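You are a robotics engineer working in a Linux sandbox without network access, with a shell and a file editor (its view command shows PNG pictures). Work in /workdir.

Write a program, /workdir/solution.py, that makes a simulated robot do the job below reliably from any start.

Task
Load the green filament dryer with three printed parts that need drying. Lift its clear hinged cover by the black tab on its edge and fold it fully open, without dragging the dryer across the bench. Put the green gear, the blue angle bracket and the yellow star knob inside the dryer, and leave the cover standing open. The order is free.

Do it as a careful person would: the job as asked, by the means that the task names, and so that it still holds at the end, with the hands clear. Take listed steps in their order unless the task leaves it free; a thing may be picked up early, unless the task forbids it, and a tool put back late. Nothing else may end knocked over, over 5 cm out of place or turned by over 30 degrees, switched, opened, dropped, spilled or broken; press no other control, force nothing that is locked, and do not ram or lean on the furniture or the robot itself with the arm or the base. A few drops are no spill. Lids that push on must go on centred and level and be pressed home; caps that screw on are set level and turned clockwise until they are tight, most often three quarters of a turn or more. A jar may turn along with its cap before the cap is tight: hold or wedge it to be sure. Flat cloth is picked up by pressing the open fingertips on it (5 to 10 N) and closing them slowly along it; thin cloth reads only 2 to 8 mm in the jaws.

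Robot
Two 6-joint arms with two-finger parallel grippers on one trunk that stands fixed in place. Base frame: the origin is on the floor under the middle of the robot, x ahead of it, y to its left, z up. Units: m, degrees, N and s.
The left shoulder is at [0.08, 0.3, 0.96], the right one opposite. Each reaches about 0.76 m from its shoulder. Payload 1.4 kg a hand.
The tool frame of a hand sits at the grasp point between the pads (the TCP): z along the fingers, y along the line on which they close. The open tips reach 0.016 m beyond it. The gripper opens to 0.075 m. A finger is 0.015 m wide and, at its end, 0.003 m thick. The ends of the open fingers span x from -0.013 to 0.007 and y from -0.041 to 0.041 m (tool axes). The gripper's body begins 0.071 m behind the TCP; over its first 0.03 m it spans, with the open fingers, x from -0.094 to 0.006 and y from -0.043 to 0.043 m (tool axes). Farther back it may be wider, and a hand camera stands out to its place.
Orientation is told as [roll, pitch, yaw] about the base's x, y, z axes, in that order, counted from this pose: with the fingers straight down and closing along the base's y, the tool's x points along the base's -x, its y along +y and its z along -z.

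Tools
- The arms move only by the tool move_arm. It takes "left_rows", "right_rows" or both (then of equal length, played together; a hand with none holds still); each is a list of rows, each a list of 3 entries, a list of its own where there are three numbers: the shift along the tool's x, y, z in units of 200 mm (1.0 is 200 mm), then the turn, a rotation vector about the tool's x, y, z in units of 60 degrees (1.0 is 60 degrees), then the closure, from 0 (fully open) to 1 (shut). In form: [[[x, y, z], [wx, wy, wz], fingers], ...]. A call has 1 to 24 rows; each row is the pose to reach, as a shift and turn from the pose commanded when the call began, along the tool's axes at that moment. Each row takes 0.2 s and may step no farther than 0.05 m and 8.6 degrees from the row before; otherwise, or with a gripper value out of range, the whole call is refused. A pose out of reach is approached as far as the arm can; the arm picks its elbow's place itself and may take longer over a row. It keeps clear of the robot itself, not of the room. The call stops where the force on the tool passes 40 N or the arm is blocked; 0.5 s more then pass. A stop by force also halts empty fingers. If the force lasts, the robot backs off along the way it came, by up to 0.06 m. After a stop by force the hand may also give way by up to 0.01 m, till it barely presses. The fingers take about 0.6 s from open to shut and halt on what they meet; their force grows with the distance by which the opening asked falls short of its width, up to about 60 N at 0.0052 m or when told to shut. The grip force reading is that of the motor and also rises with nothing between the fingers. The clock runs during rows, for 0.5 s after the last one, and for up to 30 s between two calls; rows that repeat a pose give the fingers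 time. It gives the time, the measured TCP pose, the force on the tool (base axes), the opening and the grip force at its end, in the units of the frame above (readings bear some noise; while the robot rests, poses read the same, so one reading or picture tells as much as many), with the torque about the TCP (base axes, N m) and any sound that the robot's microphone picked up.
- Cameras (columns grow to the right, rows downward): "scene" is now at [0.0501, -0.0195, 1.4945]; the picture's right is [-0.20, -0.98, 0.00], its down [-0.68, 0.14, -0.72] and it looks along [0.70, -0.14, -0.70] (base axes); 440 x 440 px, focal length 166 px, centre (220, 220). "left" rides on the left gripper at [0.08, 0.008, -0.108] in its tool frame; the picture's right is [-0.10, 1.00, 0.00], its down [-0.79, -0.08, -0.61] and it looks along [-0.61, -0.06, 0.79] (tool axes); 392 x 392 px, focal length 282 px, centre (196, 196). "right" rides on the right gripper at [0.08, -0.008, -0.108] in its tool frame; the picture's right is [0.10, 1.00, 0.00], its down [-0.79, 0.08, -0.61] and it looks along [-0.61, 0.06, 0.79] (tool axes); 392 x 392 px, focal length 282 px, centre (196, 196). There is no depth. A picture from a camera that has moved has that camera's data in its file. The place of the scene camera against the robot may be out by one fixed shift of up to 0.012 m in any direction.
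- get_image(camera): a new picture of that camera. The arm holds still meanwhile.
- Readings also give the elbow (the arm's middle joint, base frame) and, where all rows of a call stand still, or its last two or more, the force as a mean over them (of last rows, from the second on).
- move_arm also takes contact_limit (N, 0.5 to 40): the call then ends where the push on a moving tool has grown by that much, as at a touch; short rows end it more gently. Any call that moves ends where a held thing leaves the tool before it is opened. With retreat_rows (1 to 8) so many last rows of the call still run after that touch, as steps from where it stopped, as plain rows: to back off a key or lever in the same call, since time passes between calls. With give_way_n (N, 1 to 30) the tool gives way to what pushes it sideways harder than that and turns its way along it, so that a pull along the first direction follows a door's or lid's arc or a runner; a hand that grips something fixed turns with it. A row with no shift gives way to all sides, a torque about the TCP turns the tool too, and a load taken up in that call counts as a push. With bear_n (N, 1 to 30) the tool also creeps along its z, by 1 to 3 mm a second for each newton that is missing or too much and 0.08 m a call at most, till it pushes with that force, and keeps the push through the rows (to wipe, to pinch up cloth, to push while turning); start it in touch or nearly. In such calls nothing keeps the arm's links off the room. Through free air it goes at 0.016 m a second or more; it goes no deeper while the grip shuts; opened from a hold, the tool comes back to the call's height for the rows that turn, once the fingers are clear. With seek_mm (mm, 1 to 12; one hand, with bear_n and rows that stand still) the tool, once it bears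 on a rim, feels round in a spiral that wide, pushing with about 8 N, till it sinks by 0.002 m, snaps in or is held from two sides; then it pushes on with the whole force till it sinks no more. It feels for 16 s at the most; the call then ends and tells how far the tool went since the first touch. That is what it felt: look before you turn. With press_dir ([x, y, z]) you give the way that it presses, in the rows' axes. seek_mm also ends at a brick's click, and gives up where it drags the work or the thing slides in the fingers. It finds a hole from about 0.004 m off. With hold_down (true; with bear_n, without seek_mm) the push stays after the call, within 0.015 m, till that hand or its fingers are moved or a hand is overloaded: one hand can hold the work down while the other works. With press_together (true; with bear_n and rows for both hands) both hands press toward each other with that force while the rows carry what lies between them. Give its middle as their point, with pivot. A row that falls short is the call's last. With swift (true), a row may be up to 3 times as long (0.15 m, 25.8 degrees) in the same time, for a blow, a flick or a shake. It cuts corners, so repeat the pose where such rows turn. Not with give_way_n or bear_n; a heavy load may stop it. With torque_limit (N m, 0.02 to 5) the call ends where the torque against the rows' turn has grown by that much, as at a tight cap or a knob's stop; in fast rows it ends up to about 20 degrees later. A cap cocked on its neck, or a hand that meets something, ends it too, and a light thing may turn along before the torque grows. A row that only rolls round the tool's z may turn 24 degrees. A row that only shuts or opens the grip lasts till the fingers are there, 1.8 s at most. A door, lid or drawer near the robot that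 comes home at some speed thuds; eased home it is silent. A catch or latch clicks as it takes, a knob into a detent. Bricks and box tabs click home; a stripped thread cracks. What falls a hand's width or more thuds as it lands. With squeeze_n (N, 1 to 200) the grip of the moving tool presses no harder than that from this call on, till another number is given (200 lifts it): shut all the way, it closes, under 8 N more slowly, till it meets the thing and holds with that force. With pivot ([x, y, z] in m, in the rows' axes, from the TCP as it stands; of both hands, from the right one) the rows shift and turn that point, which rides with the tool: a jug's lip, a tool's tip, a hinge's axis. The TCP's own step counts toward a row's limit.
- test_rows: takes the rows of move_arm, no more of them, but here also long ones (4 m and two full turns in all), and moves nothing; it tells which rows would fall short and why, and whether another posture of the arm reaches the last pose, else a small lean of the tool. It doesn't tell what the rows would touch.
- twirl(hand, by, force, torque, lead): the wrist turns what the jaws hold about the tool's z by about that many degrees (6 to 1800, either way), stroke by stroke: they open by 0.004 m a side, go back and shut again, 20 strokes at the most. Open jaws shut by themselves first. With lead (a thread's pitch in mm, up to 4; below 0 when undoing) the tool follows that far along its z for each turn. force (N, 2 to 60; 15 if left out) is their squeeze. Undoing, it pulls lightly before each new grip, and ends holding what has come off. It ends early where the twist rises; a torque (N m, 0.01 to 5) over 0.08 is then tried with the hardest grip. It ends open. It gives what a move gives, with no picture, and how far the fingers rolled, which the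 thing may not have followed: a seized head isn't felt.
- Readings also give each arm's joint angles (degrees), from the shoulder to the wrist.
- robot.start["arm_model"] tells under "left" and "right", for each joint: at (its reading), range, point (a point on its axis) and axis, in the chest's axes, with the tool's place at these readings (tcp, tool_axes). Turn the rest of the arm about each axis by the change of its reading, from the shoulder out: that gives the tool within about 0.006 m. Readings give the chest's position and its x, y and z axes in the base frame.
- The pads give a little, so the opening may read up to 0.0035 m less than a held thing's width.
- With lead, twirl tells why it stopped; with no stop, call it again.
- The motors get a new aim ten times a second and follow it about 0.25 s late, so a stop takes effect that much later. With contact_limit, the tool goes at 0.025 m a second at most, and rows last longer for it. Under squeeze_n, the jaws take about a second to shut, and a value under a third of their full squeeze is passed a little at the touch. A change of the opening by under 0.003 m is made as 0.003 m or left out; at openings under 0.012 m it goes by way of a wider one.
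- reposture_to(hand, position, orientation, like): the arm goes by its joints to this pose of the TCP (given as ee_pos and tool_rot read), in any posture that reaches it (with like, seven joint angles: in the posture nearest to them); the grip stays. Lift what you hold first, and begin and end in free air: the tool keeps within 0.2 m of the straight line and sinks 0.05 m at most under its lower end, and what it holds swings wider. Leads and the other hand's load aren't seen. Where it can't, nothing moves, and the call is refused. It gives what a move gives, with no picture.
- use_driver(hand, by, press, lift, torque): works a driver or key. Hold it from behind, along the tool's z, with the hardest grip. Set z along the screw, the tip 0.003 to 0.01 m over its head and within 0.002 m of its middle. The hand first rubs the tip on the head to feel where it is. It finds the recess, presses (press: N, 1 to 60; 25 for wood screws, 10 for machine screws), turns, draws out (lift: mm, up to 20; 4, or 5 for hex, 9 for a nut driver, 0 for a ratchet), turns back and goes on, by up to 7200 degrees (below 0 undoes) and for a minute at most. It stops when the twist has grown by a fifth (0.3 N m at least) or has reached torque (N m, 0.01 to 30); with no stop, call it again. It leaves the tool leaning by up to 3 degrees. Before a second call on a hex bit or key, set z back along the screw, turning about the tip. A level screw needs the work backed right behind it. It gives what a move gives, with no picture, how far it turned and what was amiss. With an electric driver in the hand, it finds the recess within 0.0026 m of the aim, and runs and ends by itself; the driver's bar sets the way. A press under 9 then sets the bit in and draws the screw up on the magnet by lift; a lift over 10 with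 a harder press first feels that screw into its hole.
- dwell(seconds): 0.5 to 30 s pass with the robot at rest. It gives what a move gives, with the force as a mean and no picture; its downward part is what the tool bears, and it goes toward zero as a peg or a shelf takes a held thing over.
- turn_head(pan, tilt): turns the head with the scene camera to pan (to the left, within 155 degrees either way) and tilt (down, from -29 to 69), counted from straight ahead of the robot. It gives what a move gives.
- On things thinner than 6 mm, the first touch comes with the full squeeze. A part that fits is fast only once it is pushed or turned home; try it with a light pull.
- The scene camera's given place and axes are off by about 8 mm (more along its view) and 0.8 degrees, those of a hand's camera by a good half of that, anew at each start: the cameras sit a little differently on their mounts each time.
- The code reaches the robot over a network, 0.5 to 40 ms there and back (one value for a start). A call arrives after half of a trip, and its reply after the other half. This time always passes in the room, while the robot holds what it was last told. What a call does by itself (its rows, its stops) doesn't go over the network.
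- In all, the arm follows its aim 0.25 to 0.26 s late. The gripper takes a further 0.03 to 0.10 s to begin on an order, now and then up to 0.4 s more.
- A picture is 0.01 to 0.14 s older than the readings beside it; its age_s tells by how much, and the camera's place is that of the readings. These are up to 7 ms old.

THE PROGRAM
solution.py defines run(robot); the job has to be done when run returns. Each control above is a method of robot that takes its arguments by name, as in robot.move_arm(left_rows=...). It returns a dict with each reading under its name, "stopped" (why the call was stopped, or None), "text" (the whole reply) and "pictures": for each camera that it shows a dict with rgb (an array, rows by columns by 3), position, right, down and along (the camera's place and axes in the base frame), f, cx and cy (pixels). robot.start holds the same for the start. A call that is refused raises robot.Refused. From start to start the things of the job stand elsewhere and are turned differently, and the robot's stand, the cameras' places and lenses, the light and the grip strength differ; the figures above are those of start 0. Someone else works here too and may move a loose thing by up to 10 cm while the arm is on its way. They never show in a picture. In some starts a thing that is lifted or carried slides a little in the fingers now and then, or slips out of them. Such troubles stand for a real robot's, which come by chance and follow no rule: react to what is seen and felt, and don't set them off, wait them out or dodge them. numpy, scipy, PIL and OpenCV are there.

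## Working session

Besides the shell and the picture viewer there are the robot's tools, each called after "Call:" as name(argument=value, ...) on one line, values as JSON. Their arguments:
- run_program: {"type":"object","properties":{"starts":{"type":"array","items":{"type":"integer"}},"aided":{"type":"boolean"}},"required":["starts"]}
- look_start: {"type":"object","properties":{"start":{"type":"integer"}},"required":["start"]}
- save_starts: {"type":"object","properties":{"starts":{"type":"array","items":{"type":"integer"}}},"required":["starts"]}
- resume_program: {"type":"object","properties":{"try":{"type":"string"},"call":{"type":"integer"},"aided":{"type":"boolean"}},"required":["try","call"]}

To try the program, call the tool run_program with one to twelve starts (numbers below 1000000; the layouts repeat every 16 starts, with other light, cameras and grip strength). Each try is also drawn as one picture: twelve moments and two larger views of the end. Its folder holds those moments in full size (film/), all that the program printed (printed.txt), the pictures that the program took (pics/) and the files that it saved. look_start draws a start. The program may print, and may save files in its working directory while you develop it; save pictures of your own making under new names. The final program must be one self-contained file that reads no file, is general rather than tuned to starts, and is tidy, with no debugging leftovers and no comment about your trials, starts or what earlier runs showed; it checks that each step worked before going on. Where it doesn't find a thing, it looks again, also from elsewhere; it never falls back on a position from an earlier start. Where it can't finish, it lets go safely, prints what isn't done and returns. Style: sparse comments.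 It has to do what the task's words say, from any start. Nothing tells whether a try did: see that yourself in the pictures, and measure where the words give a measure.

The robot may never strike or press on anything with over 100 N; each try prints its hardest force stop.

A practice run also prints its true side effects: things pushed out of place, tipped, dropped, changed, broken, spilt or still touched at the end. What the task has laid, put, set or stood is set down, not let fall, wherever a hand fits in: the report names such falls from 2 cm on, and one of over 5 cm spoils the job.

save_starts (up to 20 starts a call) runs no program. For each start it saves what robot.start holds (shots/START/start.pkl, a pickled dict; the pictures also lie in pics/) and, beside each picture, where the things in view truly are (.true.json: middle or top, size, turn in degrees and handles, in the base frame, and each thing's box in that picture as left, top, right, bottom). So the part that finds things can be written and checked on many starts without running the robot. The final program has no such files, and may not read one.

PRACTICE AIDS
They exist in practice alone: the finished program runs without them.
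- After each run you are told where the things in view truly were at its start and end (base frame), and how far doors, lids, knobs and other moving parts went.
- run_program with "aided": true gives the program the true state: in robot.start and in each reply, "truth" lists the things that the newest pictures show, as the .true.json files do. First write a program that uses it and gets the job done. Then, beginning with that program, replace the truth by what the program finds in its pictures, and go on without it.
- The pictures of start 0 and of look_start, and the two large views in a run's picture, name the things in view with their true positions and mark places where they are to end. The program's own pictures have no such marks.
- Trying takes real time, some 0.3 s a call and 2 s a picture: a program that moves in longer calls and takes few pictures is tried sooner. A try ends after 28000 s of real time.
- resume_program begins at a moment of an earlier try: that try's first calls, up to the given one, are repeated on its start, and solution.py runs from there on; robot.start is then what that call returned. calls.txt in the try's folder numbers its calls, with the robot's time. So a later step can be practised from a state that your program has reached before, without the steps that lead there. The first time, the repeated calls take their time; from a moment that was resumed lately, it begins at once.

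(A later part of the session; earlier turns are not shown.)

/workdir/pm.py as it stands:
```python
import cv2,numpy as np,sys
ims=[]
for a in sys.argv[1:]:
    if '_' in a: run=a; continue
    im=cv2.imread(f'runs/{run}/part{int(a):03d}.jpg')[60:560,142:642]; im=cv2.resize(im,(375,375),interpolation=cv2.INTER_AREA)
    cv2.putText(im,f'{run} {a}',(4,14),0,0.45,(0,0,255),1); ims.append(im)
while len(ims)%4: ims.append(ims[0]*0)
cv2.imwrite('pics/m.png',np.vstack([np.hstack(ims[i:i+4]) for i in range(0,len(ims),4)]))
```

Call:
run_program(starts=[7,3,13,0], aided=true)

```text
start 7: the program ran to its end; ended at 383 s after 229 calls; force stops 1, the hardest at 42 N; side effects: gear print was dropped, not set down; knob print was dropped, not set down; plastic gear was let fall 9 cm into its place; plastic bracket was let fall 4 cm into its place; yellow knob was let fall 7 cm into its place; picture: runs/025_start7/film.png
truly, at the start (base frame, m): filament dryer lid middle [0.581, -0.004, 0.955], turned to -0.0 degrees (shut 0.0, open 98.0); plastic gear middle [0.45, -0.223, 0.858], turned 92.0 degrees; filament dryer well top [0.586, -0.005, 0.88], turned -97.0 degrees; yellow knob middle [0.607, 0.217, 0.867], turned 154.0 degrees; filament dryer middle [0.564, -0.002, 0.885], turned -97.0 degrees; plywood blank middle [0.404, -0.31, 0.853], turned -91.0 degrees; plywood blank middle [0.404, -0.422, 0.853], turned -87.0 degrees; laser engraver switch middle [0.478, -0.23, 0.905], turned to -7.0 degrees (shut -7.0, open 7.0); filament spool middle [0.469, 0.405, 0.882], turned 157.0 degrees; filament dryer switch middle [0.417, 0.106, 0.882], turned to -7.0 degrees (shut -7.0, open 7.0); filament dryer heat dial middle [0.393, -0.066, 0.878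], turned to 0.0 degrees (shut 0.0, open 120.0); plywood blank middle [0.404, -0.534, 0.853], turned -93.0 degrees; filament printer stop key middle [0.576, 0.452, 0.88], slid to -0.0 (shut 0.0, open 0.002); laser engraver lid middle [0.707, -0.41, 0.987], turned to 0.0 degrees (shut 0.0, open 88.0)
truly, at the end (base frame, m): filament dryer lid middle [0.769, -0.028, 1.051], turned to 98.0 degrees (shut 0.0, open 98.0); plastic gear middle [0.542, -0.063, 0.888], turned 129.0 degrees; filament dryer well top [0.586, -0.005, 0.88], turned -97.0 degrees; plastic bracket middle [0.535, 0.067, 0.898], turned 153.0 degrees; yellow knob middle [0.588, 0.075, 0.891], turned 114.0 degrees; filament dryer middle [0.564, -0.003, 0.885], turned -97.0 degrees; plywood blank middle [0.404, -0.534, 0.853], turned -93.0 degrees; plywood blank middle [0.404, -0.422, 0.853], turned -87.0 degrees; laser engraver stop key middle [0.481, -0.52, 0.905], slid to -0.0 (shut 0.0, open 0.002); laser engraver start key middle [0.481, -0.47, 0.905], slid to -0.0 (shut 0.0, open 0.002); filament spool middle [0.469, 0.405, 0.882], turned 157.0 degrees; plywood blank middle [0.404, -0.31, 0.853], turned -91.0 degrees; filament printer stop key middle [0.576, 0.452, 0.88], slid to -0.0 (shut 0.0, open 0.002); laser engraver switch middle [0.478, -0.23, 0.905], turned to -7.0 degrees (shut -7.0, open 7.0)
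truly, parts that move: filament dryer lid turns from 0 (shut) to 98 (open) degrees: -0 at the start, -0 to 98 on the way, 98 at the end; laser engraver switch turns from -7 (shut) to 7 (open) degrees: -7 at the start, -7 to -7 on the way, -7 at the end; filament dryer switch turns from -7 (shut) to 7 (open) degrees: -7 at the start, -7 to -7 on the way, -7 at the end; filament dryer heat dial turns from 0 (shut) to 120 (open) degrees: 0 at the start, 0 to 0 on the way, 0 at the end; filament printer stop key slides from 0 (shut) to 2 (open) mm: -0 at the start, -0 to -0 on the way, -0 at the end; laser engraver lid turns from 0 (shut) to 88 (open) degrees: 0 at the start, 0 to 0 on the way, 0 at the end; laser engraver start key slides from 0 (shut) to 2 (open) mm: -0 at the start, -0 to -0 on the way, -0 at the end; laser engraver stop key slides from 0 (shut) to 2 (open) mm: -0 at the start, -0 to -0 on the way, -0 at the end
F: the cover's catch did not let go
drop green gear 20 26 [112. -66. 125.]
F: it slipped from the fingers
F: the hand was stopped on its way into the dryer
F: the hand was stopped on its way into the dryer
F: the hand was stopped on its way into the dryer
drop blue angle bracket 17 22 [113.  69.  92.]
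F: it slipped from the fingers
drop yellow star knob 16 23 [136.  56.  91.]
F: it slipped from the fingers
F: no hand can take it where it lies
F: no hand can take it where it lies
F: no hand can take it where it lies
calls 229 pics 57 clock 382.8

start 3: the program ran to its end; ended at 303 s after 184 calls; force stops 1, the hardest at 40 N; side effects: gear print was dropped, not set down; angle print was dropped, not set down; knob print was dropped, not set down; plastic gear was let fall 10 cm into its place; plastic bracket was let fall 7 cm into its place; yellow knob was let fall 7 cm into its place; picture: runs/025_start3/film.png
truly, at the start (base frame, m): filament dryer lid middle [0.57, -0.05, 0.955], turned to -0.0 degrees (shut 0.0, open 98.0); plastic gear middle [0.431, -0.27, 0.858], turned 26.0 degrees; filament dryer well top [0.575, -0.05, 0.88], turned -90.0 degrees; plastic bracket middle [0.443, 0.12, 0.868], turned -137.0 degrees; yellow knob middle [0.565, 0.122, 0.867], turned -138.0 degrees; filament dryer middle [0.553, -0.05, 0.885], turned -90.0 degrees; plywood blank middle [0.404, -0.36, 0.853], turned -91.0 degrees; filament spool middle [0.469, 0.355, 0.882], turned 157.0 degrees; filament dryer heat dial middle [0.391, -0.134, 0.878], turned to 0.0 degrees (shut 0.0, open 120.0); plywood blank middle [0.404, -0.472, 0.853], turned -87.0 degrees; filament dryer switch middle [0.394, 0.04, 0.882], turned to -7.0 degrees (shut -7.0, open 7.0); plywood blank middle [0.404, -0.584, 0.853], turned -93.0 degrees; filament printer bed middle [0.679, 0.53, 0.928], slid to 0.0 (shut -0.085, open 0.015); laser engraver lid middle [0.707, -0.46, 0.987], turned to 0.0 degrees (shut 0.0, open 88.0)
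truly, at the end (base frame, m): filament dryer lid middle [0.759, -0.05, 1.051], turned to 98.0 degrees (shut 0.0, open 98.0); plastic gear middle [0.518, -0.113, 0.888], turned 61.0 degrees; filament dryer well top [0.575, -0.05, 0.88], turned -90.0 degrees; plastic bracket middle [0.498, 0.02, 0.898], turned -134.0 degrees; yellow knob middle [0.586, -0.043, 0.897], turned 80.0 degrees; filament dryer middle [0.553, -0.05, 0.885], turned -90.0 degrees; plywood blank middle [0.404, -0.472, 0.853], turned -87.0 degrees; plywood blank middle [0.404, -0.584, 0.853], turned -93.0 degrees; laser engraver start key middle [0.481, -0.52, 0.905], slid to -0.0 (shut 0.0, open 0.002); laser engraver stop key middle [0.481, -0.57, 0.905], slid to -0.0 (shut 0.0, open 0.002); plywood blank middle [0.404, -0.36, 0.853], turned -91.0 degrees; filament spool middle [0.469, 0.355, 0.882], turned 157.0 degrees
truly, parts that move: filament dryer lid turns from 0 (shut) to 98 (open) degrees: -0 at the start, -0 to 98 on the way, 98 at the end; filament dryer heat dial turns from 0 (shut) to 120 (open) degrees: 0 at the start, 0 to 0 on the way, 0 at the end; filament dryer switch turns from -7 (shut) to 7 (open) degrees: -7 at the start, -7 to -7 on the way, -7 at the end; filament printer bed slides from -85 (shut) to 15 (open) mm: 0 at the start, 0 to 0 on the way, 0 at the end; laser engraver lid turns from 0 (shut) to 88 (open) degrees: 0 at the start, 0 to 0 on the way, 0 at the end; laser engraver switch turns from -7 (shut) to 7 (open) degrees: -7 at the start, -7 to -7 on the way, -7 at the end; filament printer start key slides from 0 (shut) to 2 (open) mm: -0 at the start, -0 to -0 on the way, -0 at the end; laser engraver start key slides from 0 (shut) to 2 (open) mm: -0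 at the start, -0 to -0 on the way, -0 at the end
drop green gear 17 25 [ 98. -92. 150.]
F: it slipped from the fingers
drop blue angle bracket 17 21 [112.  64.  98.]
F: it slipped from the fingers
F: it was moved
F: it was moved
F: it was moved
drop yellow star knob 15 22 [138.  56.  98.]
F: it slipped from the fingers
F: it was moved
F: it was moved
F: the hand was stopped above it
calls 184 pics 52 clock 302.7

start 13: the program ran to its end; ended at 292 s after 168 calls; force stops 0; side effects: gear print was dropped, not set down; plastic gear was let fall 11 cm into its place; picture: runs/025_start13/film.png
truly, at the start (base frame, m): filament dryer lid middle [0.536, 0.058, 0.955], turned to -0.0 degrees (shut 0.0, open 98.0); plastic gear middle [0.412, -0.152, 0.858], turned 167.0 degrees; filament dryer well top [0.541, 0.059, 0.88], turned -79.0 degrees; plastic bracket middle [0.453, 0.274, 0.868], turned 160.0 degrees; yellow knob middle [0.542, 0.249, 0.867], turned -50.0 degrees; filament dryer middle [0.519, 0.055, 0.885], turned -79.0 degrees; plywood blank middle [0.404, -0.26, 0.853], turned -91.0 degrees; plywood blank middle [0.404, -0.372, 0.853], turned -87.0 degrees; filament spool middle [0.469, 0.455, 0.882], turned 157.0 degrees; filament dryer switch middle [0.347, 0.114, 0.882], turned to -7.0 degrees (shut -7.0, open 7.0); plywood blank middle [0.404, -0.484, 0.853], turned -93.0 degrees; laser engraver switch middle [0.478, -0.18, 0.905], turned to -7.0 degrees (shut -7.0, open 7.0); filament dryer heat dial middle [0.375, -0.057, 0.878], turned to 0.0 degrees (shut 0.0, open 120.0); laser engraver lid middle [0.707, -0.36, 0.987], turned to 0.0 degrees (shut 0.0, open 88.0); filament printer bed middle [0.679, 0.63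, 0.928], slid to 0.0 (shut -0.085, open 0.015)
truly, at the end (base frame, m): filament dryer lid middle [0.721, 0.092, 1.051], turned to 98.0 degrees (shut 0.0, open 98.0); plastic gear middle [0.5, -0.015, 0.888], turned 81.0 degrees; filament dryer well top [0.541, 0.059, 0.88], turned -80.0 degrees; plastic bracket middle [0.474, 0.11, 0.898], turned 156.0 degrees; yellow knob middle [0.484, 0.046, 0.897], turned -44.0 degrees; filament dryer middle [0.519, 0.055, 0.885], turned -80.0 degrees; plywood blank middle [0.404, -0.484, 0.853], turned -93.0 degrees; plywood blank middle [0.404, -0.372, 0.853], turned -87.0 degrees; filament spool middle [0.469, 0.455, 0.882], turned 157.0 degrees; laser engraver stop key middle [0.481, -0.47, 0.905], slid to -0.0 (shut 0.0, open 0.002); laser engraver start key middle [0.481, -0.42, 0.905], slid to -0.0 (shut 0.0, open 0.002); plywood blank middle [0.404, -0.26, 0.853], turned -91.0 degrees
truly, parts that move: filament dryer lid turns from 0 (shut) to 98 (open) degrees: -0 at the start, -0 to 98 on the way, 98 at the end; filament dryer switch turns from -7 (shut) to 7 (open) degrees: -7 at the start, -7 to -7 on the way, -7 at the end; laser engraver switch turns from -7 (shut) to 7 (open) degrees: -7 at the start, -7 to -7 on the way, -7 at the end; filament dryer heat dial turns from 0 (shut) to 120 (open) degrees: 0 at the start, 0 to 0 on the way, 0 at the end; laser engraver lid turns from 0 (shut) to 88 (open) degrees: 0 at the start, 0 to 0 on the way, 0 at the end; filament printer bed slides from -85 (shut) to 15 (open) mm: 0 at the start, 0 to 0 on the way, 0 at the end; filament printer start key slides from 0 (shut) to 2 (open) mm: -0 at the start, -0 to -0 on the way, -0 at the end; laser engraver start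 key slides from 0 (shut) to 2 (open) mm: -0 at the start, -0 to -0 on the way, -0 at the end
drop green gear 23 31 [113. -64. 171.]
F: it slipped from the fingers
drop blue angle bracket 17 21 [111.  65.  96.]
F: it slipped from the fingers
drop yellow star knob 15 22 [148.  55.  97.]
F: it slipped from the fingers
calls 168 pics 42 clock 292.4

start 0: the program ran to its end; ended at 366 s after 208 calls; force stops 0; side effects: gear print was dropped, not set down; knob print was dropped, not set down; plastic gear was let fall 12 cm into its place; plastic bracket was let fall 5 cm into its place; yellow knob was let fall 7 cm into its place; picture: runs/025_start0/film.png
truly, at the start (base frame, m): filament dryer lid middle [0.57, 0.0, 0.955], turned to -0.0 degrees (shut 0.0, open 98.0); plastic gear middle [0.36, -0.196, 0.858], turned 153.0 degrees; filament dryer well top [0.575, 0.0, 0.88], turned -90.0 degrees; plastic bracket middle [0.495, 0.16, 0.868], turned 10.0 degrees; yellow knob middle [0.559, 0.177, 0.867], turned -5.0 degrees; filament dryer middle [0.553, 0.0, 0.885], turned -90.0 degrees; plywood blank middle [0.404, -0.31, 0.853], turned -91.0 degrees; plywood blank middle [0.404, -0.422, 0.853], turned -87.0 degrees; filament spool middle [0.469, 0.405, 0.882], turned 157.0 degrees; filament dryer heat dial middle [0.391, -0.084, 0.878], turned to 0.0 degrees (shut 0.0, open 120.0); plywood blank middle [0.404, -0.534, 0.853], turned -93.0 degrees; laser engraver lid middle [0.707, -0.41, 0.987], turned to 0.0 degrees (shut 0.0, open 88.0)
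truly, at the end (base frame, m): filament dryer lid middle [0.758, 0.0, 1.051], turned to 98.0 degrees (shut 0.0, open 98.0); plastic gear middle [0.518, -0.059, 0.888], turned 134.0 degrees; filament dryer well top [0.575, 0.0, 0.88], turned -90.0 degrees; plastic bracket middle [0.514, 0.065, 0.898], turned -52.0 degrees; yellow knob middle [0.548, 0.079, 0.897], turned -24.0 degrees; filament dryer middle [0.553, 0.0, 0.885], turned -90.0 degrees; plywood blank middle [0.404, -0.534, 0.853], turned -93.0 degrees; plywood blank middle [0.404, -0.422, 0.853], turned -87.0 degrees; laser engraver stop key middle [0.481, -0.52, 0.905], slid to -0.0 (shut 0.0, open 0.002); laser engraver start key middle [0.481, -0.47, 0.905], slid to -0.0 (shut 0.0, open 0.002); filament spool middle [0.469, 0.405, 0.882], turned 157.0 degrees; plywood blank middle [0.404, -0.31, 0.853], turned -91.0 degrees
truly, parts that move: filament dryer lid turns from 0 (shut) to 98 (open) degrees: -0 at the start, -0 to 98 on the way, 98 at the end; filament dryer heat dial turns from 0 (shut) to 120 (open) degrees: 0 at the start, 0 to 0 on the way, 0 at the end; laser engraver lid turns from 0 (shut) to 88 (open) degrees: 0 at the start, 0 to 0 on the way, 0 at the end; laser engraver switch turns from -7 (shut) to 7 (open) degrees: -7 at the start, -7 to -7 on the way, -7 at the end; laser engraver start key slides from 0 (shut) to 2 (open) mm: -0 at the start, -0 to -0 on the way, -0 at the end; laser engraver stop key slides from 0 (shut) to 2 (open) mm: -0 at the start, -0 to -0 on the way, -0 at the end; filament dryer switch turns from -7 (shut) to 7 (open) degrees: -7 at the start, -7 to -7 on the way, -7 at the end; filament printer switch turns from -7 (shut) to 7 (open) degrees: -7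 at the start, -7 to -7 on the way, -7 at the end
F: it was moved
drop green gear 25 32 [115. -62. 155.]
F: it slipped from the fingers
drop blue angle bracket 20 25 [116.  64.  98.]
F: it slipped from the fingers
drop yellow star knob 13 21 [142.  84. 100.]
F: it slipped from the fingers
F: no hand can take it where it lies
F: it was moved
F: the hand was stopped above it
F: it was moved
F: no hand can take it where it lies
F: it was moved
calls 208 pics 58 clock 365.7
```

```bash
cd /workdir; cat > lg.sh <<'EOF'
#!/bin/bash
# lg.sh RUN PATTERN [width]
grep -E "$2" runs/$1/dev.txt | grep -v -E ' fit |neighbours' | sed -E 's/np.float64//g; s/ [_a-z>]*>(stow|lift|take_tab)>/ /; s/ [_a-z>]*open_cover>/ /; s/gap ([0-9.]+) ([0-9.]+)/g\1 \2/; s/ +/ /g; s/\. /  /g; s/ +/ /g; s/; the commanded pose is now the measured one//; s/(lid [-0-9.]+) \(.*/\1/; s/ lid 98.0//; s/(green|blue angle|yellow star) //; s/\.\]/]/g' | cut -c1-${3:-170}
EOF
chmod +x lg.sh; ./lg.sh 025_start7 "unlatch|withdraw" | sed -n 11,52p; ./lg.sh 025_start7 "stopped" 
```

```text
36 r 52.0 unlatch [0.439 0.013 0.942] e [ -3 -12 -67] F [ 7 3 -15] g0.056 42.5 lid 0.1
36 l 52.0 unlatch [0.456 0.114 0.933] e [ 43 -28 68] F [-3 0 15] g0.0 39.8 lid 0.1
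37 r 52.8 unlatch [0.439 0.013 0.942] e [ -3 -14 -75] F [ 5 0 -19] g0.056 42.6 lid 0.2
37 l 52.8 unlatch [0.456 0.114 0.933] e [ 47 -32 74] F [-2 0 16] g0.0 40.2 lid 0.2
38 r 53.6 unlatch [0.44 0.013 0.943] e [ -3 -15 -82] F [ 8 1 -20] g0.056 42.5 lid 0.3
38 l 53.6 unlatch [0.455 0.112 0.932] e [ 50 -37 79] F [-8 1 17] g0.0 39.8 lid 0.3
39 r 54.6 unlatch [0.448 0.011 0.994] e [0 0 0] F [-2 -3 -2] g0.056 42.4 stopped in row 1 (left hand): the force on the tool passed its limit at 42 N (the readings are fr
39 l 54.6 unlatch [0.46 0.108 0.937] e [0 0 0] F [-2 1 0] g0.0 0.1 stopped in row 1 (left hand): the force on the tool passed its limit at 42 N (the readings are from aft
!! FAILED unlatch the cover's catch did not let go
40 r 55.7 withdraw>grip [0.447 0.012 0.994] e [-1 1 -1] F [-0 -0 0] g0.0748 0.0 lid 2.5
41 r 56.6 withdraw>back_off [0.446 0.01 1.002] e [-1 -1 -4] F [-4 -7 -4] g0.0748 0.1 lid 2.5
42 r 58.2 withdraw>back_off [0.392 0.02 1.04 ] e [ -1 2 -11] F [ 1 -0 -3] g0.0748 0.0 lid 2.5
43 l 59.2 withdraw>back_off [0.457 0.111 0.938] e [ -2 3 -11] F [-1 0 -5] g0.0 0.2 lid 2.5
44 l 60.7 withdraw>back_off [0.41 0.117 0.991] e [ 5 3 -4] F [ 4 -0 1] g0.0 0.0 lid 2.5
68 r 108.0 unlatch [0.441 0.012 0.957] e [ -9 -9 -30] F [ 1 -1 -5] g0.056 41.9 lid 3.6
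68 l 108.0 unlatch [0.451 0.115 0.935] e [20 -6 29] F [-2 0 7] g0.0 37.2 lid 3.6
69 r 108.8 unlatch [0.442 0.012 0.965] e [ -8 -11 -31] F [ 6 5 -2] g0.056 42.2 lid 5.2
69 l 108.8 unlatch [0.453 0.115 0.935] e [26 -9 36] F [1 0 8] g0.0 37.6 lid 5.2
70 r 109.5 unlatch [0.442 0.012 0.966] e [ -9 -12 -38] F [ 3 1 -4] g0.056 42.7 lid 5.6
70 l 109.5 unlatch [0.455 0.116 0.934] e [ 32 -12 43] F [-1 1 8] g0.0 37.9 lid 5.6
78 r 129.8 withdraw>back_off [ 0.7 -0.025 1.21 ] e [-2 1 2] F [-5 -4 -2] g0.0 0.1
79 r 131.2 withdraw>back_off [ 0.652 -0.015 1.205] e [ 5 4 -15] F [11 9 4] g0.0 0.1
80 l 132.8 withdraw [0.453 0.117 0.935] e [2 2 2] F [-3 1 1] g0.0 37.8
81 l 133.7 withdraw>back_off [0.451 0.118 0.936] e [-0 3 -9] F [ 0 -1 -4] g0.0 38.0
82 l 135.3 withdraw>back_off [0.402 0.125 0.988] e [ 6 3 -3] F [ 4 -1 1] g0.0 37.2
39 r 54.6 unlatch [0.448 0.011 0.994] e [0 0 0] F [-2 -3 -2] g0.056 42.4 stopped in row 1 (left hand): the force on the tool passed its limit at 42 N (the readings are fr
39 l 54.6 unlatch [0.46 0.108 0.937] e [0 0 0] F [-2 1 0] g0.0 0.1 stopped in row 1 (left hand): the force on the tool passed its limit at 42 N (the readings are from aft
!! FAILED carry>carry the hand was stopped on its way into the dryer
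!! FAILED carry>carry the hand was stopped on its way into the dryer
!! FAILED carry>carry the hand was stopped on its way into the dryer
```

```bash
cd /workdir; ./lg.sh 025_start13 "stow|carry|recognise|follow|plan|FAILED" | sed -n 1,42p
```

```text
60 r 107.3 find><genexpr>>inspect>travel [ 0.386 -0.165 0.955] e [-1 1 2] F [2 1 2] g0.075 0.1
 recognise 12 gear True [((0.94), 0, 0)] [ 0.4181 -0.1547 0.85 ] ([0.412, -0.152, 0.858], 167.0, 0)
 plan gear right grip 0.016 [0 0 0.012] [82 30 0] place [ 0.107 -0.064 0.055] 1.1s
62 r 112.9 pick>travel [ 0.416 -0.16 0.928] e [-1 -0 2] F [-5 -0 -1] g0.036 0.0
 follow 13 gear alike 0.91 [ 0.4205 -0.1571 0.8494] 0 moved [ 2.4 -2.5 -0.6] ([0.412, -0.152, 0.858], 167.0, 0)
64 r 114.5 pick>settle>shift [ 0.42 -0.161 0.894] e [-0 0 5] F [3 1 2] g0.036 0.1
65 r 115.2 pick>settle>shift [ 0.418 -0.162 0.888] e [-2 0 2] F [-4 -1 1] g0.036 0.1
66 r 116.0 pick>settle>shift [ 0.42 -0.162 0.889] e [-1 1 0] F [ 1 -0 0] g0.036 0.0
 follow 14 gear alike 0.87 [ 0.4203 -0.1571 0.8486] -1 moved [ 2.2 -2.4 -1.3] ([0.412, -0.152, 0.858], 167.0, 0)
68 r 117.1 pick>settle>shift [ 0.422 -0.162 0.88 ] e [2 1 6] F [3 0 1] g0.036 0.1
69 r 117.9 pick>settle>shift [ 0.42 -0.162 0.874] e [2 2 6] F [1 0 2] g0.036 0.0
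 follow 15 gear alike 0.82 [ 0.4195 -0.1577 0.8488] 0 moved [ 1.4 -3.1 -1.2] ([0.412, -0.152, 0.858], 167.0, 0)
71 r 120.4 pick>grip [ 0.421 -0.162 0.874] e [3 1 6] F [-2 1 1] g0.0146 17.3
72 r 126.4 carry [ 0.494 -0.017 1.045] e [-2 -2 -0] F [-10 -7 -6] g0.0146 17.9
73 r 128.4 carry>grip [ 0.495 -0.018 1.045] e [-2 -2 0] F [-1 -0 -1] g0.0368 0.0 [('heard', 'thud')]
74 r 131.1 carry>grip [ 0.495 -0.018 1.046] e [-2 -2 0] F [ 1 -0 1] g0.0 44.2
!! FAILED carry it slipped from the fingers
75 r 132.3 release>grip [ 0.495 -0.018 1.045] e [-2 -2 0] F [ 1 -1 -0] g0.037 0.1
76 r 133.8 release [ 0.496 -0.015 1.088] e [-1 -0 -7] F [6 4 3] g0.037 0.0
77 r 137.1 find><genexpr>>inspect>travel [ 0.385 -0.17 0.952] e [1 1 0] F [ 2 1 -0] g0.075 0.0
 recognise 16 gear False [((0.41), 0, 0)] [ 0.5163 -0.0337 0.88 ] ([0.497, -0.013, 0.888], 94.0, 0)
79 r 139.5 find><genexpr>>inspect>travel [ 0.485 -0.056 0.989] e [ 0 -3 5] F [ 0 -1 0] g0.075 0.0
 recognise 17 gear True [((0.96), 0, 1)] [ 0.5048 -0.015 0.8801] ([0.497, -0.013, 0.888], 94.0, 0)
 plan gear right grip 0.016 [0 0 0.012] [21 25 0] place [ 0.107 -0.064 0.055] 0.8s
81 r 144.4 pick>travel [ 0.512 -0.012 0.965] e [ 1 -1 9] F [1 0 2] g0.036 0.0
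 follow 18 gear alike 0.96 [ 0.5047 -0.015 0.8806] 0 moved [-0.1 -0 0.6] ([0.497, -0.013, 0.888], 94.0, 0)
83 r 145.9 pick>settle>shift [ 0.505 -0.013 0.924] e [ 2 0 11] F [5 3 3] g0.036 0.0
 follow 19 gear alike 0.95 [ 0.5014 -0.014 0.8805] 1 moved [-3.4 1 0.4] ([0.497, -0.013, 0.888], 94.0, 0)
85 r 147.1 pick>settle>shift [ 0.5 -0.015 0.906] e [ 5 1 11] F [7 4 5] g0.036 0.0
86 r 147.8 pick>settle>shift [ 0.5 -0.015 0.906] e [ 8 2 11] F [6 3 4] g0.036 0.0
 follow 20 gear alike 0.91 [ 0.5009 -0.0149 0.8804] 0 moved [-3.9 0.1 0.3] ([0.497, -0.013, 0.888], 94.0, 0)
88 r 148.8 pick>settle>shift [ 0.5 -0.015 0.906] e [11 3 11] F [5 3 2] g0.036 0.1
89 r 151.1 pick>grip [ 0.496 -0.017 0.906] e [ 7 1 10] F [5 3 3] g0.015 17.8
90 r 155.1 carry>carry [ 0.497 -0.016 0.927] e [-0 -0 7] F [-1 -2 1] g0.015 17.0
91 r 155.9 set_down>settle>shift [ 0.497 -0.015 0.917] e [-0 0 9] F [6 4 2] g0.015 17.2
92 r 157.4 set_down>shift [ 0.499 -0.015 0.906] e [ 1 1 14] F [2 1 6] g0.015 17.9
93 r 158.6 set_down>release>grip [ 0.499 -0.013 0.906] e [ 2 2 14] F [-0 -0 3] g0.037 0.0
94 r 160.1 set_down>release [ 0.496 -0.015 0.945] e [-1 0 3] F [-7 -5 -3] g0.037 0.0
95 r 162.8 find><genexpr>>inspect>travel [ 0.472 -0.033 0.977] e [ 0 1 -6] F [2 2 0] g0.075 0.1
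 recognise 21 gear True [((0.96), 0, 1)] [ 0.5083 -0.0173 0.88 ] ([0.5, -0.015, 0.888], 81.0, 0)
98 l 171.9 find><genexpr>>inspect>travel [0.436 0.272 0.959] e [-4 0 1] F [-8 1 -3] g0.0746 0.1
 recognise 22 bracket True [((0.91), 0, 69), ((0.91), 0, 69), ((0.85), 0, -21), ((0.85), 0, -21)] [0.4571 0.276 0.8499] ([0.453, 0.274, 0.868], 160.0, 0)
```

```bash
cd /workdir; ./lg.sh 025_start7 "carry|recognise|plan |FAILED" 250 | sed -n 8,16p; echo; ./lg.sh 025_start3 "pick|carry|recognise|follow|plan |FAILED" 200 | sed -n '/plan bracket/,$p' | sed -n '18,31p'; ./lg.sh 025_start3 "stopped" 330; python3 pm.py 025_start3 $(./lg.sh 025_start3 "follow " | awk '$5<0.6{print $2}' | head -4) $(./lg.sh 025_start3 "follow " | awk '$5>=0.6{print $2}' | tail -4)
```

```text
 recognise 22 gear False [] ([0.519, -0.061, 0.888], 139.0, 0)
 recognise 24 gear True [((0.96), 0, -1)] [ 0.5248 -0.0616 0.8801] ([0.519, -0.061, 0.888], 139.0, 0)
 plan gear right grip 0.016 [0 0 0.012] [39 20 0] place [ 0.11 -0.067 0.055] 0.8s
117 r 206.5 carry>carry [ 0.535 -0.06 0.925] e [0 0 0] F [-2 -1 0] g0.0148 20.0 [('right hand out of reach, approached as far as the arm can', "row 5 (row 5: the arm can't take that pose from this posture; short by 0.006 m and 1.0 degrees)")]
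118 r 207.5 carry>carry [ 0.533 -0.057 0.927] e [0 0 0] F [-2 -1 0] g0.0148 19.7 [('right hand out of reach, approached as far as the arm can', "row 2 (row 2: the arm can't take that pose from this posture; short by 0.006 m and 1.0 degrees)")]
119 r 208.4 carry>carry [ 0.536 -0.06 0.926] e [0 0 0] F [-0 -1 1] g0.0148 19.7 [('right hand out of reach, approached as far as the arm can', "row 2 (row 2: the arm can't take that pose from this posture; short by 0.007 m and 1.0 degrees)")]
120 r 209.8 carry>carry [ 0.527 -0.067 0.907] e [5 7 1] F [13 7 5] g0.0148 20.6
!! FAILED carry>carry the hand was stopped on its way into the dryer
 recognise 28 gear True [((0.97), 0, -2)] [ 0.5307 -0.0589 0.8803] ([0.526, -0.058, 0.888], 137.0, 0)

106 l 188.3 pick>travel [0.513 0.007 0.96 ] e [-1 -0 -7] F [ 2 -1 1] g0.0589 0.2
 follow 28 bracket alike 0.97 [0.5104 0.019 0.8791] 120 moved [ 2.1 2 -0.5] ([0.515, 0.012, 0.898], -150.0, 0)
108 l 189.7 pick>settle>shift [0.522 0.006 0.95 ] e [ 4 -3 12] F [-9 4 -3] g0.0589 0.1
109 l 190.6 pick>settle>shift [0.511 0.012 0.92 ] e [-1 -0 -1] F [-3 2 -1] g0.0589 0.1
110 l 191.5 pick>settle>shift [0.519 0.007 0.941] e [ 2 -2 8] F [-10 6 -3] g0.0589 0.1
 follow 29 bracket alike 0.87 [0.5271 0.0001 0.8816] 120 moved [ 18.8 -16.9 2 ] ([0.515, 0.012, 0.898], -150.0, 0)
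!! FAILED pick>follow_part it was moved
 recognise 30 bracket True [((0.97), 0, 120), ((0.97), 0, 120), ((0.97), 0, 120), ((0.97), 0, 119)] [0.5095 0.017 0.8797] ([0.515, 0.012, 0.898], -150.0, 0)
 plan bracket left grip 0.036 [-0.016 0 0.027] [-60 25 0] place [0.122 0.058 0.067] 1.8s
116 l 202.1 pick>travel [0.514 0.007 0.96 ] e [-1 -0 -6] F [ 1 -1 -0] g0.0557 0.0
 follow 31 bracket alike 0.97 [0.5102 0.0191 0.8792] 120 moved [ 0.7 2.1 -0.5] ([0.515, 0.012, 0.898], -150.0, 0)
118 l 203.4 pick>settle>shift [0.519 0.008 0.945] e [ 1 -2 6] F [-11 6 -4] g0.0557 0.0
119 l 204.3 pick>settle>shift [0.516 0.01 0.934] e [ 1 -2 8] F [-9 4 -2] g0.0557 0.0
 follow 32 bracket alike 0.87 [0.5263 0.0008 0.8817] 120 moved [ 16.8 -16.2 2.1] ([0.515, 0.012, 0.898], -150.0, 0)
!! FAILED pick the hand was stopped above it
176 l 289.2 release>grip [ 0.575 -0.023 0.919] e [0 0 0] F [ 4 -2 -1] g0.0266 0.0 stopped in row 1 (left hand): the force on the tool passed its limit at 40 N (the readings are from after the stop)
```

View /workdir/pics/m.png

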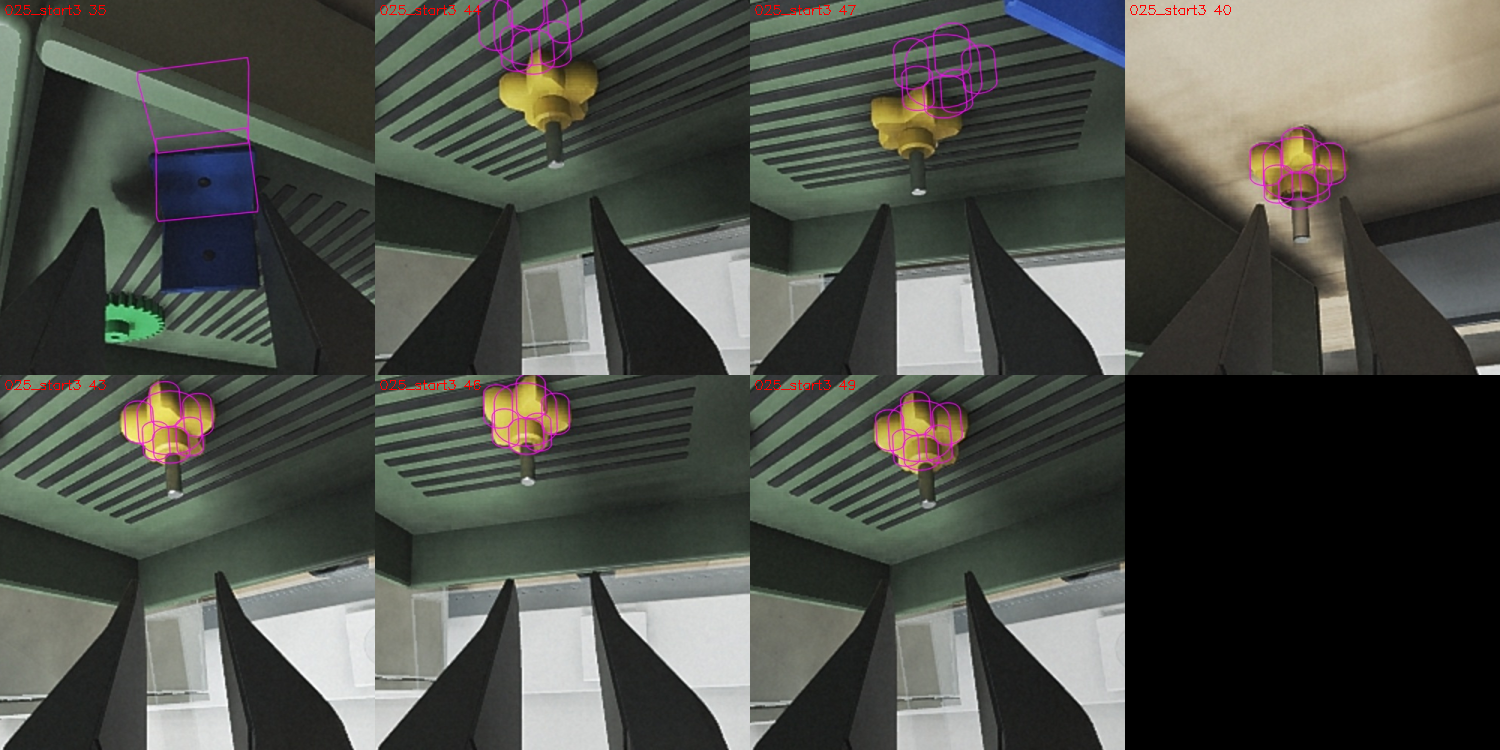

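```bash
cd /workdir && wc -l src/*.py && cat src/a_arm.py
```

```text
  148 src/a_arm.py
  169 src/b_sight.py
  125 src/c_models.py
  171 src/d_hand.py
  163 src/e_room.py
  192 src/f_cover.py
  268 src/g_load.py
   34 src/h_run.py
 1270 total
"""Open the filament dryer by its tab and put the gear, the bracket and the knob in."""
import re
from collections import namedtuple
from itertools import product, takewhile

import cv2
import numpy as np
from scipy.spatial.transform import Rotation

UP = np.array([0.0, 0.0, 1.0])
TOOL_DOWN = np.diag([-1.0, 1.0, -1.0])
JOINT_SPRING = np.array([80.0, 80.0, 80.0, 10.0, 10.0, 10.0])  # N m per radian
BENCH = 0.85


class Failed(Exception):
    pass


def vec(*values):
    return np.array(values, float)


def turn(axes, *degrees):
    angles = degrees if len(axes) > 1 else degrees[0]
    return Rotation.from_euler(axes, angles, degrees=True).as_matrix()


def rotvec(R):
    return Rotation.from_matrix(R).as_rotvec()


def spin(w):
    return Rotation.from_rotvec(w).as_matrix()


def wrap(degrees, period=360.0):
    return (degrees + period / 2) % period - period / 2


def aim(yaw, lean, side=0.0):
    """Tool axes: fingers down, tipped away from the camera by lean, heading yaw."""
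    return turn("xyz", side, -lean, yaw) @ TOOL_DOWN


class Pose:
    def __init__(self, p, R=None):
        self.p = np.array(p, float)
        self.R = np.eye(3) if R is None else R

    def __matmul__(self, other):
        return Pose(self.p + self.R @ other.p, self.R @ other.R)

    def __call__(self, points):
        return np.asarray(points, float) @ self.R.T + self.p

    def inv(self):
        return Pose(-self.R.T @ self.p, self.R.T)

    def shifted(self, d):
        return Pose(self.p + d, self.R)

    def yaw(self):
        return np.degrees(np.arctan2(self.R[1, 0], self.R[0, 0]))

    def gap_to(self, other):
        return np.linalg.norm(other.p - self.p), np.degrees(np.linalg.norm(rotvec(self.R.T @ other.R)))


def holding(point, place, R):
    """The tool pose with axes R that puts the tool's point at place."""
    return Pose(place - R @ point, R)


def line(a, b, step=0.03, angle=7.0):
    d, w = a.gap_to(b)
    n = int(max(1, np.ceil(d / step), np.ceil(w / angle)))
    axis = rotvec(a.R.T @ b.R)
    return [Pose(a.p + (b.p - a.p) * k / n, a.R @ spin(axis * k / n)) for k in range(1, n + 1)]


class Chain:
    """An arm as heading, three pitches, a side swing and a roll (degrees)."""

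    def __init__(self, model, chest):
        at, limit = np.array(model["at"]), np.array(model["range"])
        point, axis = np.array(model["point"]), np.array(model["axis"])
        self.base = np.array(chest) + vec(point[0, 0], point[0, 1], point[1, 2])
        self.out = np.linalg.norm((point[1] - point[0])[:2])
        wrist = point[5] + axis[5] * ((point[6] - point[5]) @ axis[5])
        links = np.diff([point[1], point[3], point[4], wrist], axis=0)
        self.length = np.linalg.norm(links, axis=1)
        self.tcp = np.array(model["tool_axes"]) @ (model["tcp"] - wrist) * vec(1, 0, 1)
        bend = np.degrees(np.arccos(links[0] @ links[1] / self.length[0] / self.length[1]))
        self.low = vec(-140, limit[1, 0], 0, limit[4, 0] + at[3] - bend, -85, -108)
        self.high = vec(140, limit[1, 1], limit[3, 1] - at[3] + bend, limit[4, 1] + at[3] - bend, 85, 108)

    def joints(self, pose):
        w = pose.p - pose.R @ self.tcp - self.base
        heading = np.degrees(np.arctan2(w[1], w[0]))
        M = turn("z", -heading) @ pose.R @ TOOL_DOWN
        pitch = np.pi + np.arctan2(M[0, 2], M[2, 2])
        swing, roll = np.arcsin(np.clip(-M[1, 2], -1, 1)), np.arctan2(M[1, 0], M[1, 1])
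        a, b, c = self.length
        r, z = np.hypot(w[0], w[1]) - self.out - c * np.sin(pitch), w[2] - c * np.cos(pitch)
        cos = (r * r + z * z - a * a - b * b) / (2 * a * b)
        if abs(cos) > 1:
            return None
        elbow = np.arccos(cos)
        shoulder = np.arctan2(r, z) - np.arctan2(b * np.sin(elbow), a + b * np.cos(elbow))
        return vec(heading, *np.degrees([shoulder, elbow, pitch - shoulder - elbow, swing, roll]))

    def slack(self, pose):
        """Degrees left to the nearest joint limit; a nearly straight elbow counts as one."""
        q = self.joints(pose)
        return -90.0 if q is None else min((q - self.low - vec(0, 0, 12, 0, 0, 0)).min(), (self.high - q).min())

    def frames(self, q):
        Z = turn("z", q[0])
        pitch = np.radians(np.cumsum(q[1:4]))
        links = self.length[:, None] * np.c_[np.sin(pitch), 0 * pitch, np.cos(pitch)]
        points = self.base + np.cumsum(np.r_[[[0, 0, 0], [self.out, 0, 0]], links], axis=0) @ Z.T
        link = Z @ turn("y", q[1:4].sum() - 180)
        R = link @ turn("x", q[4]) @ turn("z", q[5]) @ TOOL_DOWN
        axes = np.array([UP, Z[:, 1], Z[:, 1], Z[:, 1], link[:, 0], -R[:, 2]])
        return Pose(points[4] + R @ self.tcp, R), points[[0, 1, 2, 3, 4, 4]], axes

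    def pose(self, q):
        return self.frames(q)[0]

    def jacobian(self, q, point):
        pose, points, axes = self.frames(q)
        return np.cross(axes, pose(point) - points).T

    def loaded(self, pose, point, force):
        """The aim at which the springy joints exert force at the tool's point, held at pose."""
        q = self.joints(pose)
        return self.pose(q + np.degrees(self.jacobian(q, point).T @ force / JOINT_SPRING))

    def sweep(self, a, b, step=0.035, angle=7.5):
        """Poses from a to b with all joints turning evenly."""
        qa, qb = self.joints(a), self.joints(b)
        if qa is None or qb is None:
            return line(a, b, step, angle)
        fine = [self.pose(q) for q in np.linspace(qa, qb, 7)]
        d, w = np.max([u.gap_to(v) for u, v in zip(fine, fine[1:])], axis=0) * 6
        n = int(max(1, np.ceil(d / step), np.ceil(w / angle)))
        return [self.pose(q) for q in np.linspace(qa, qb, n + 1)[1:]]
```

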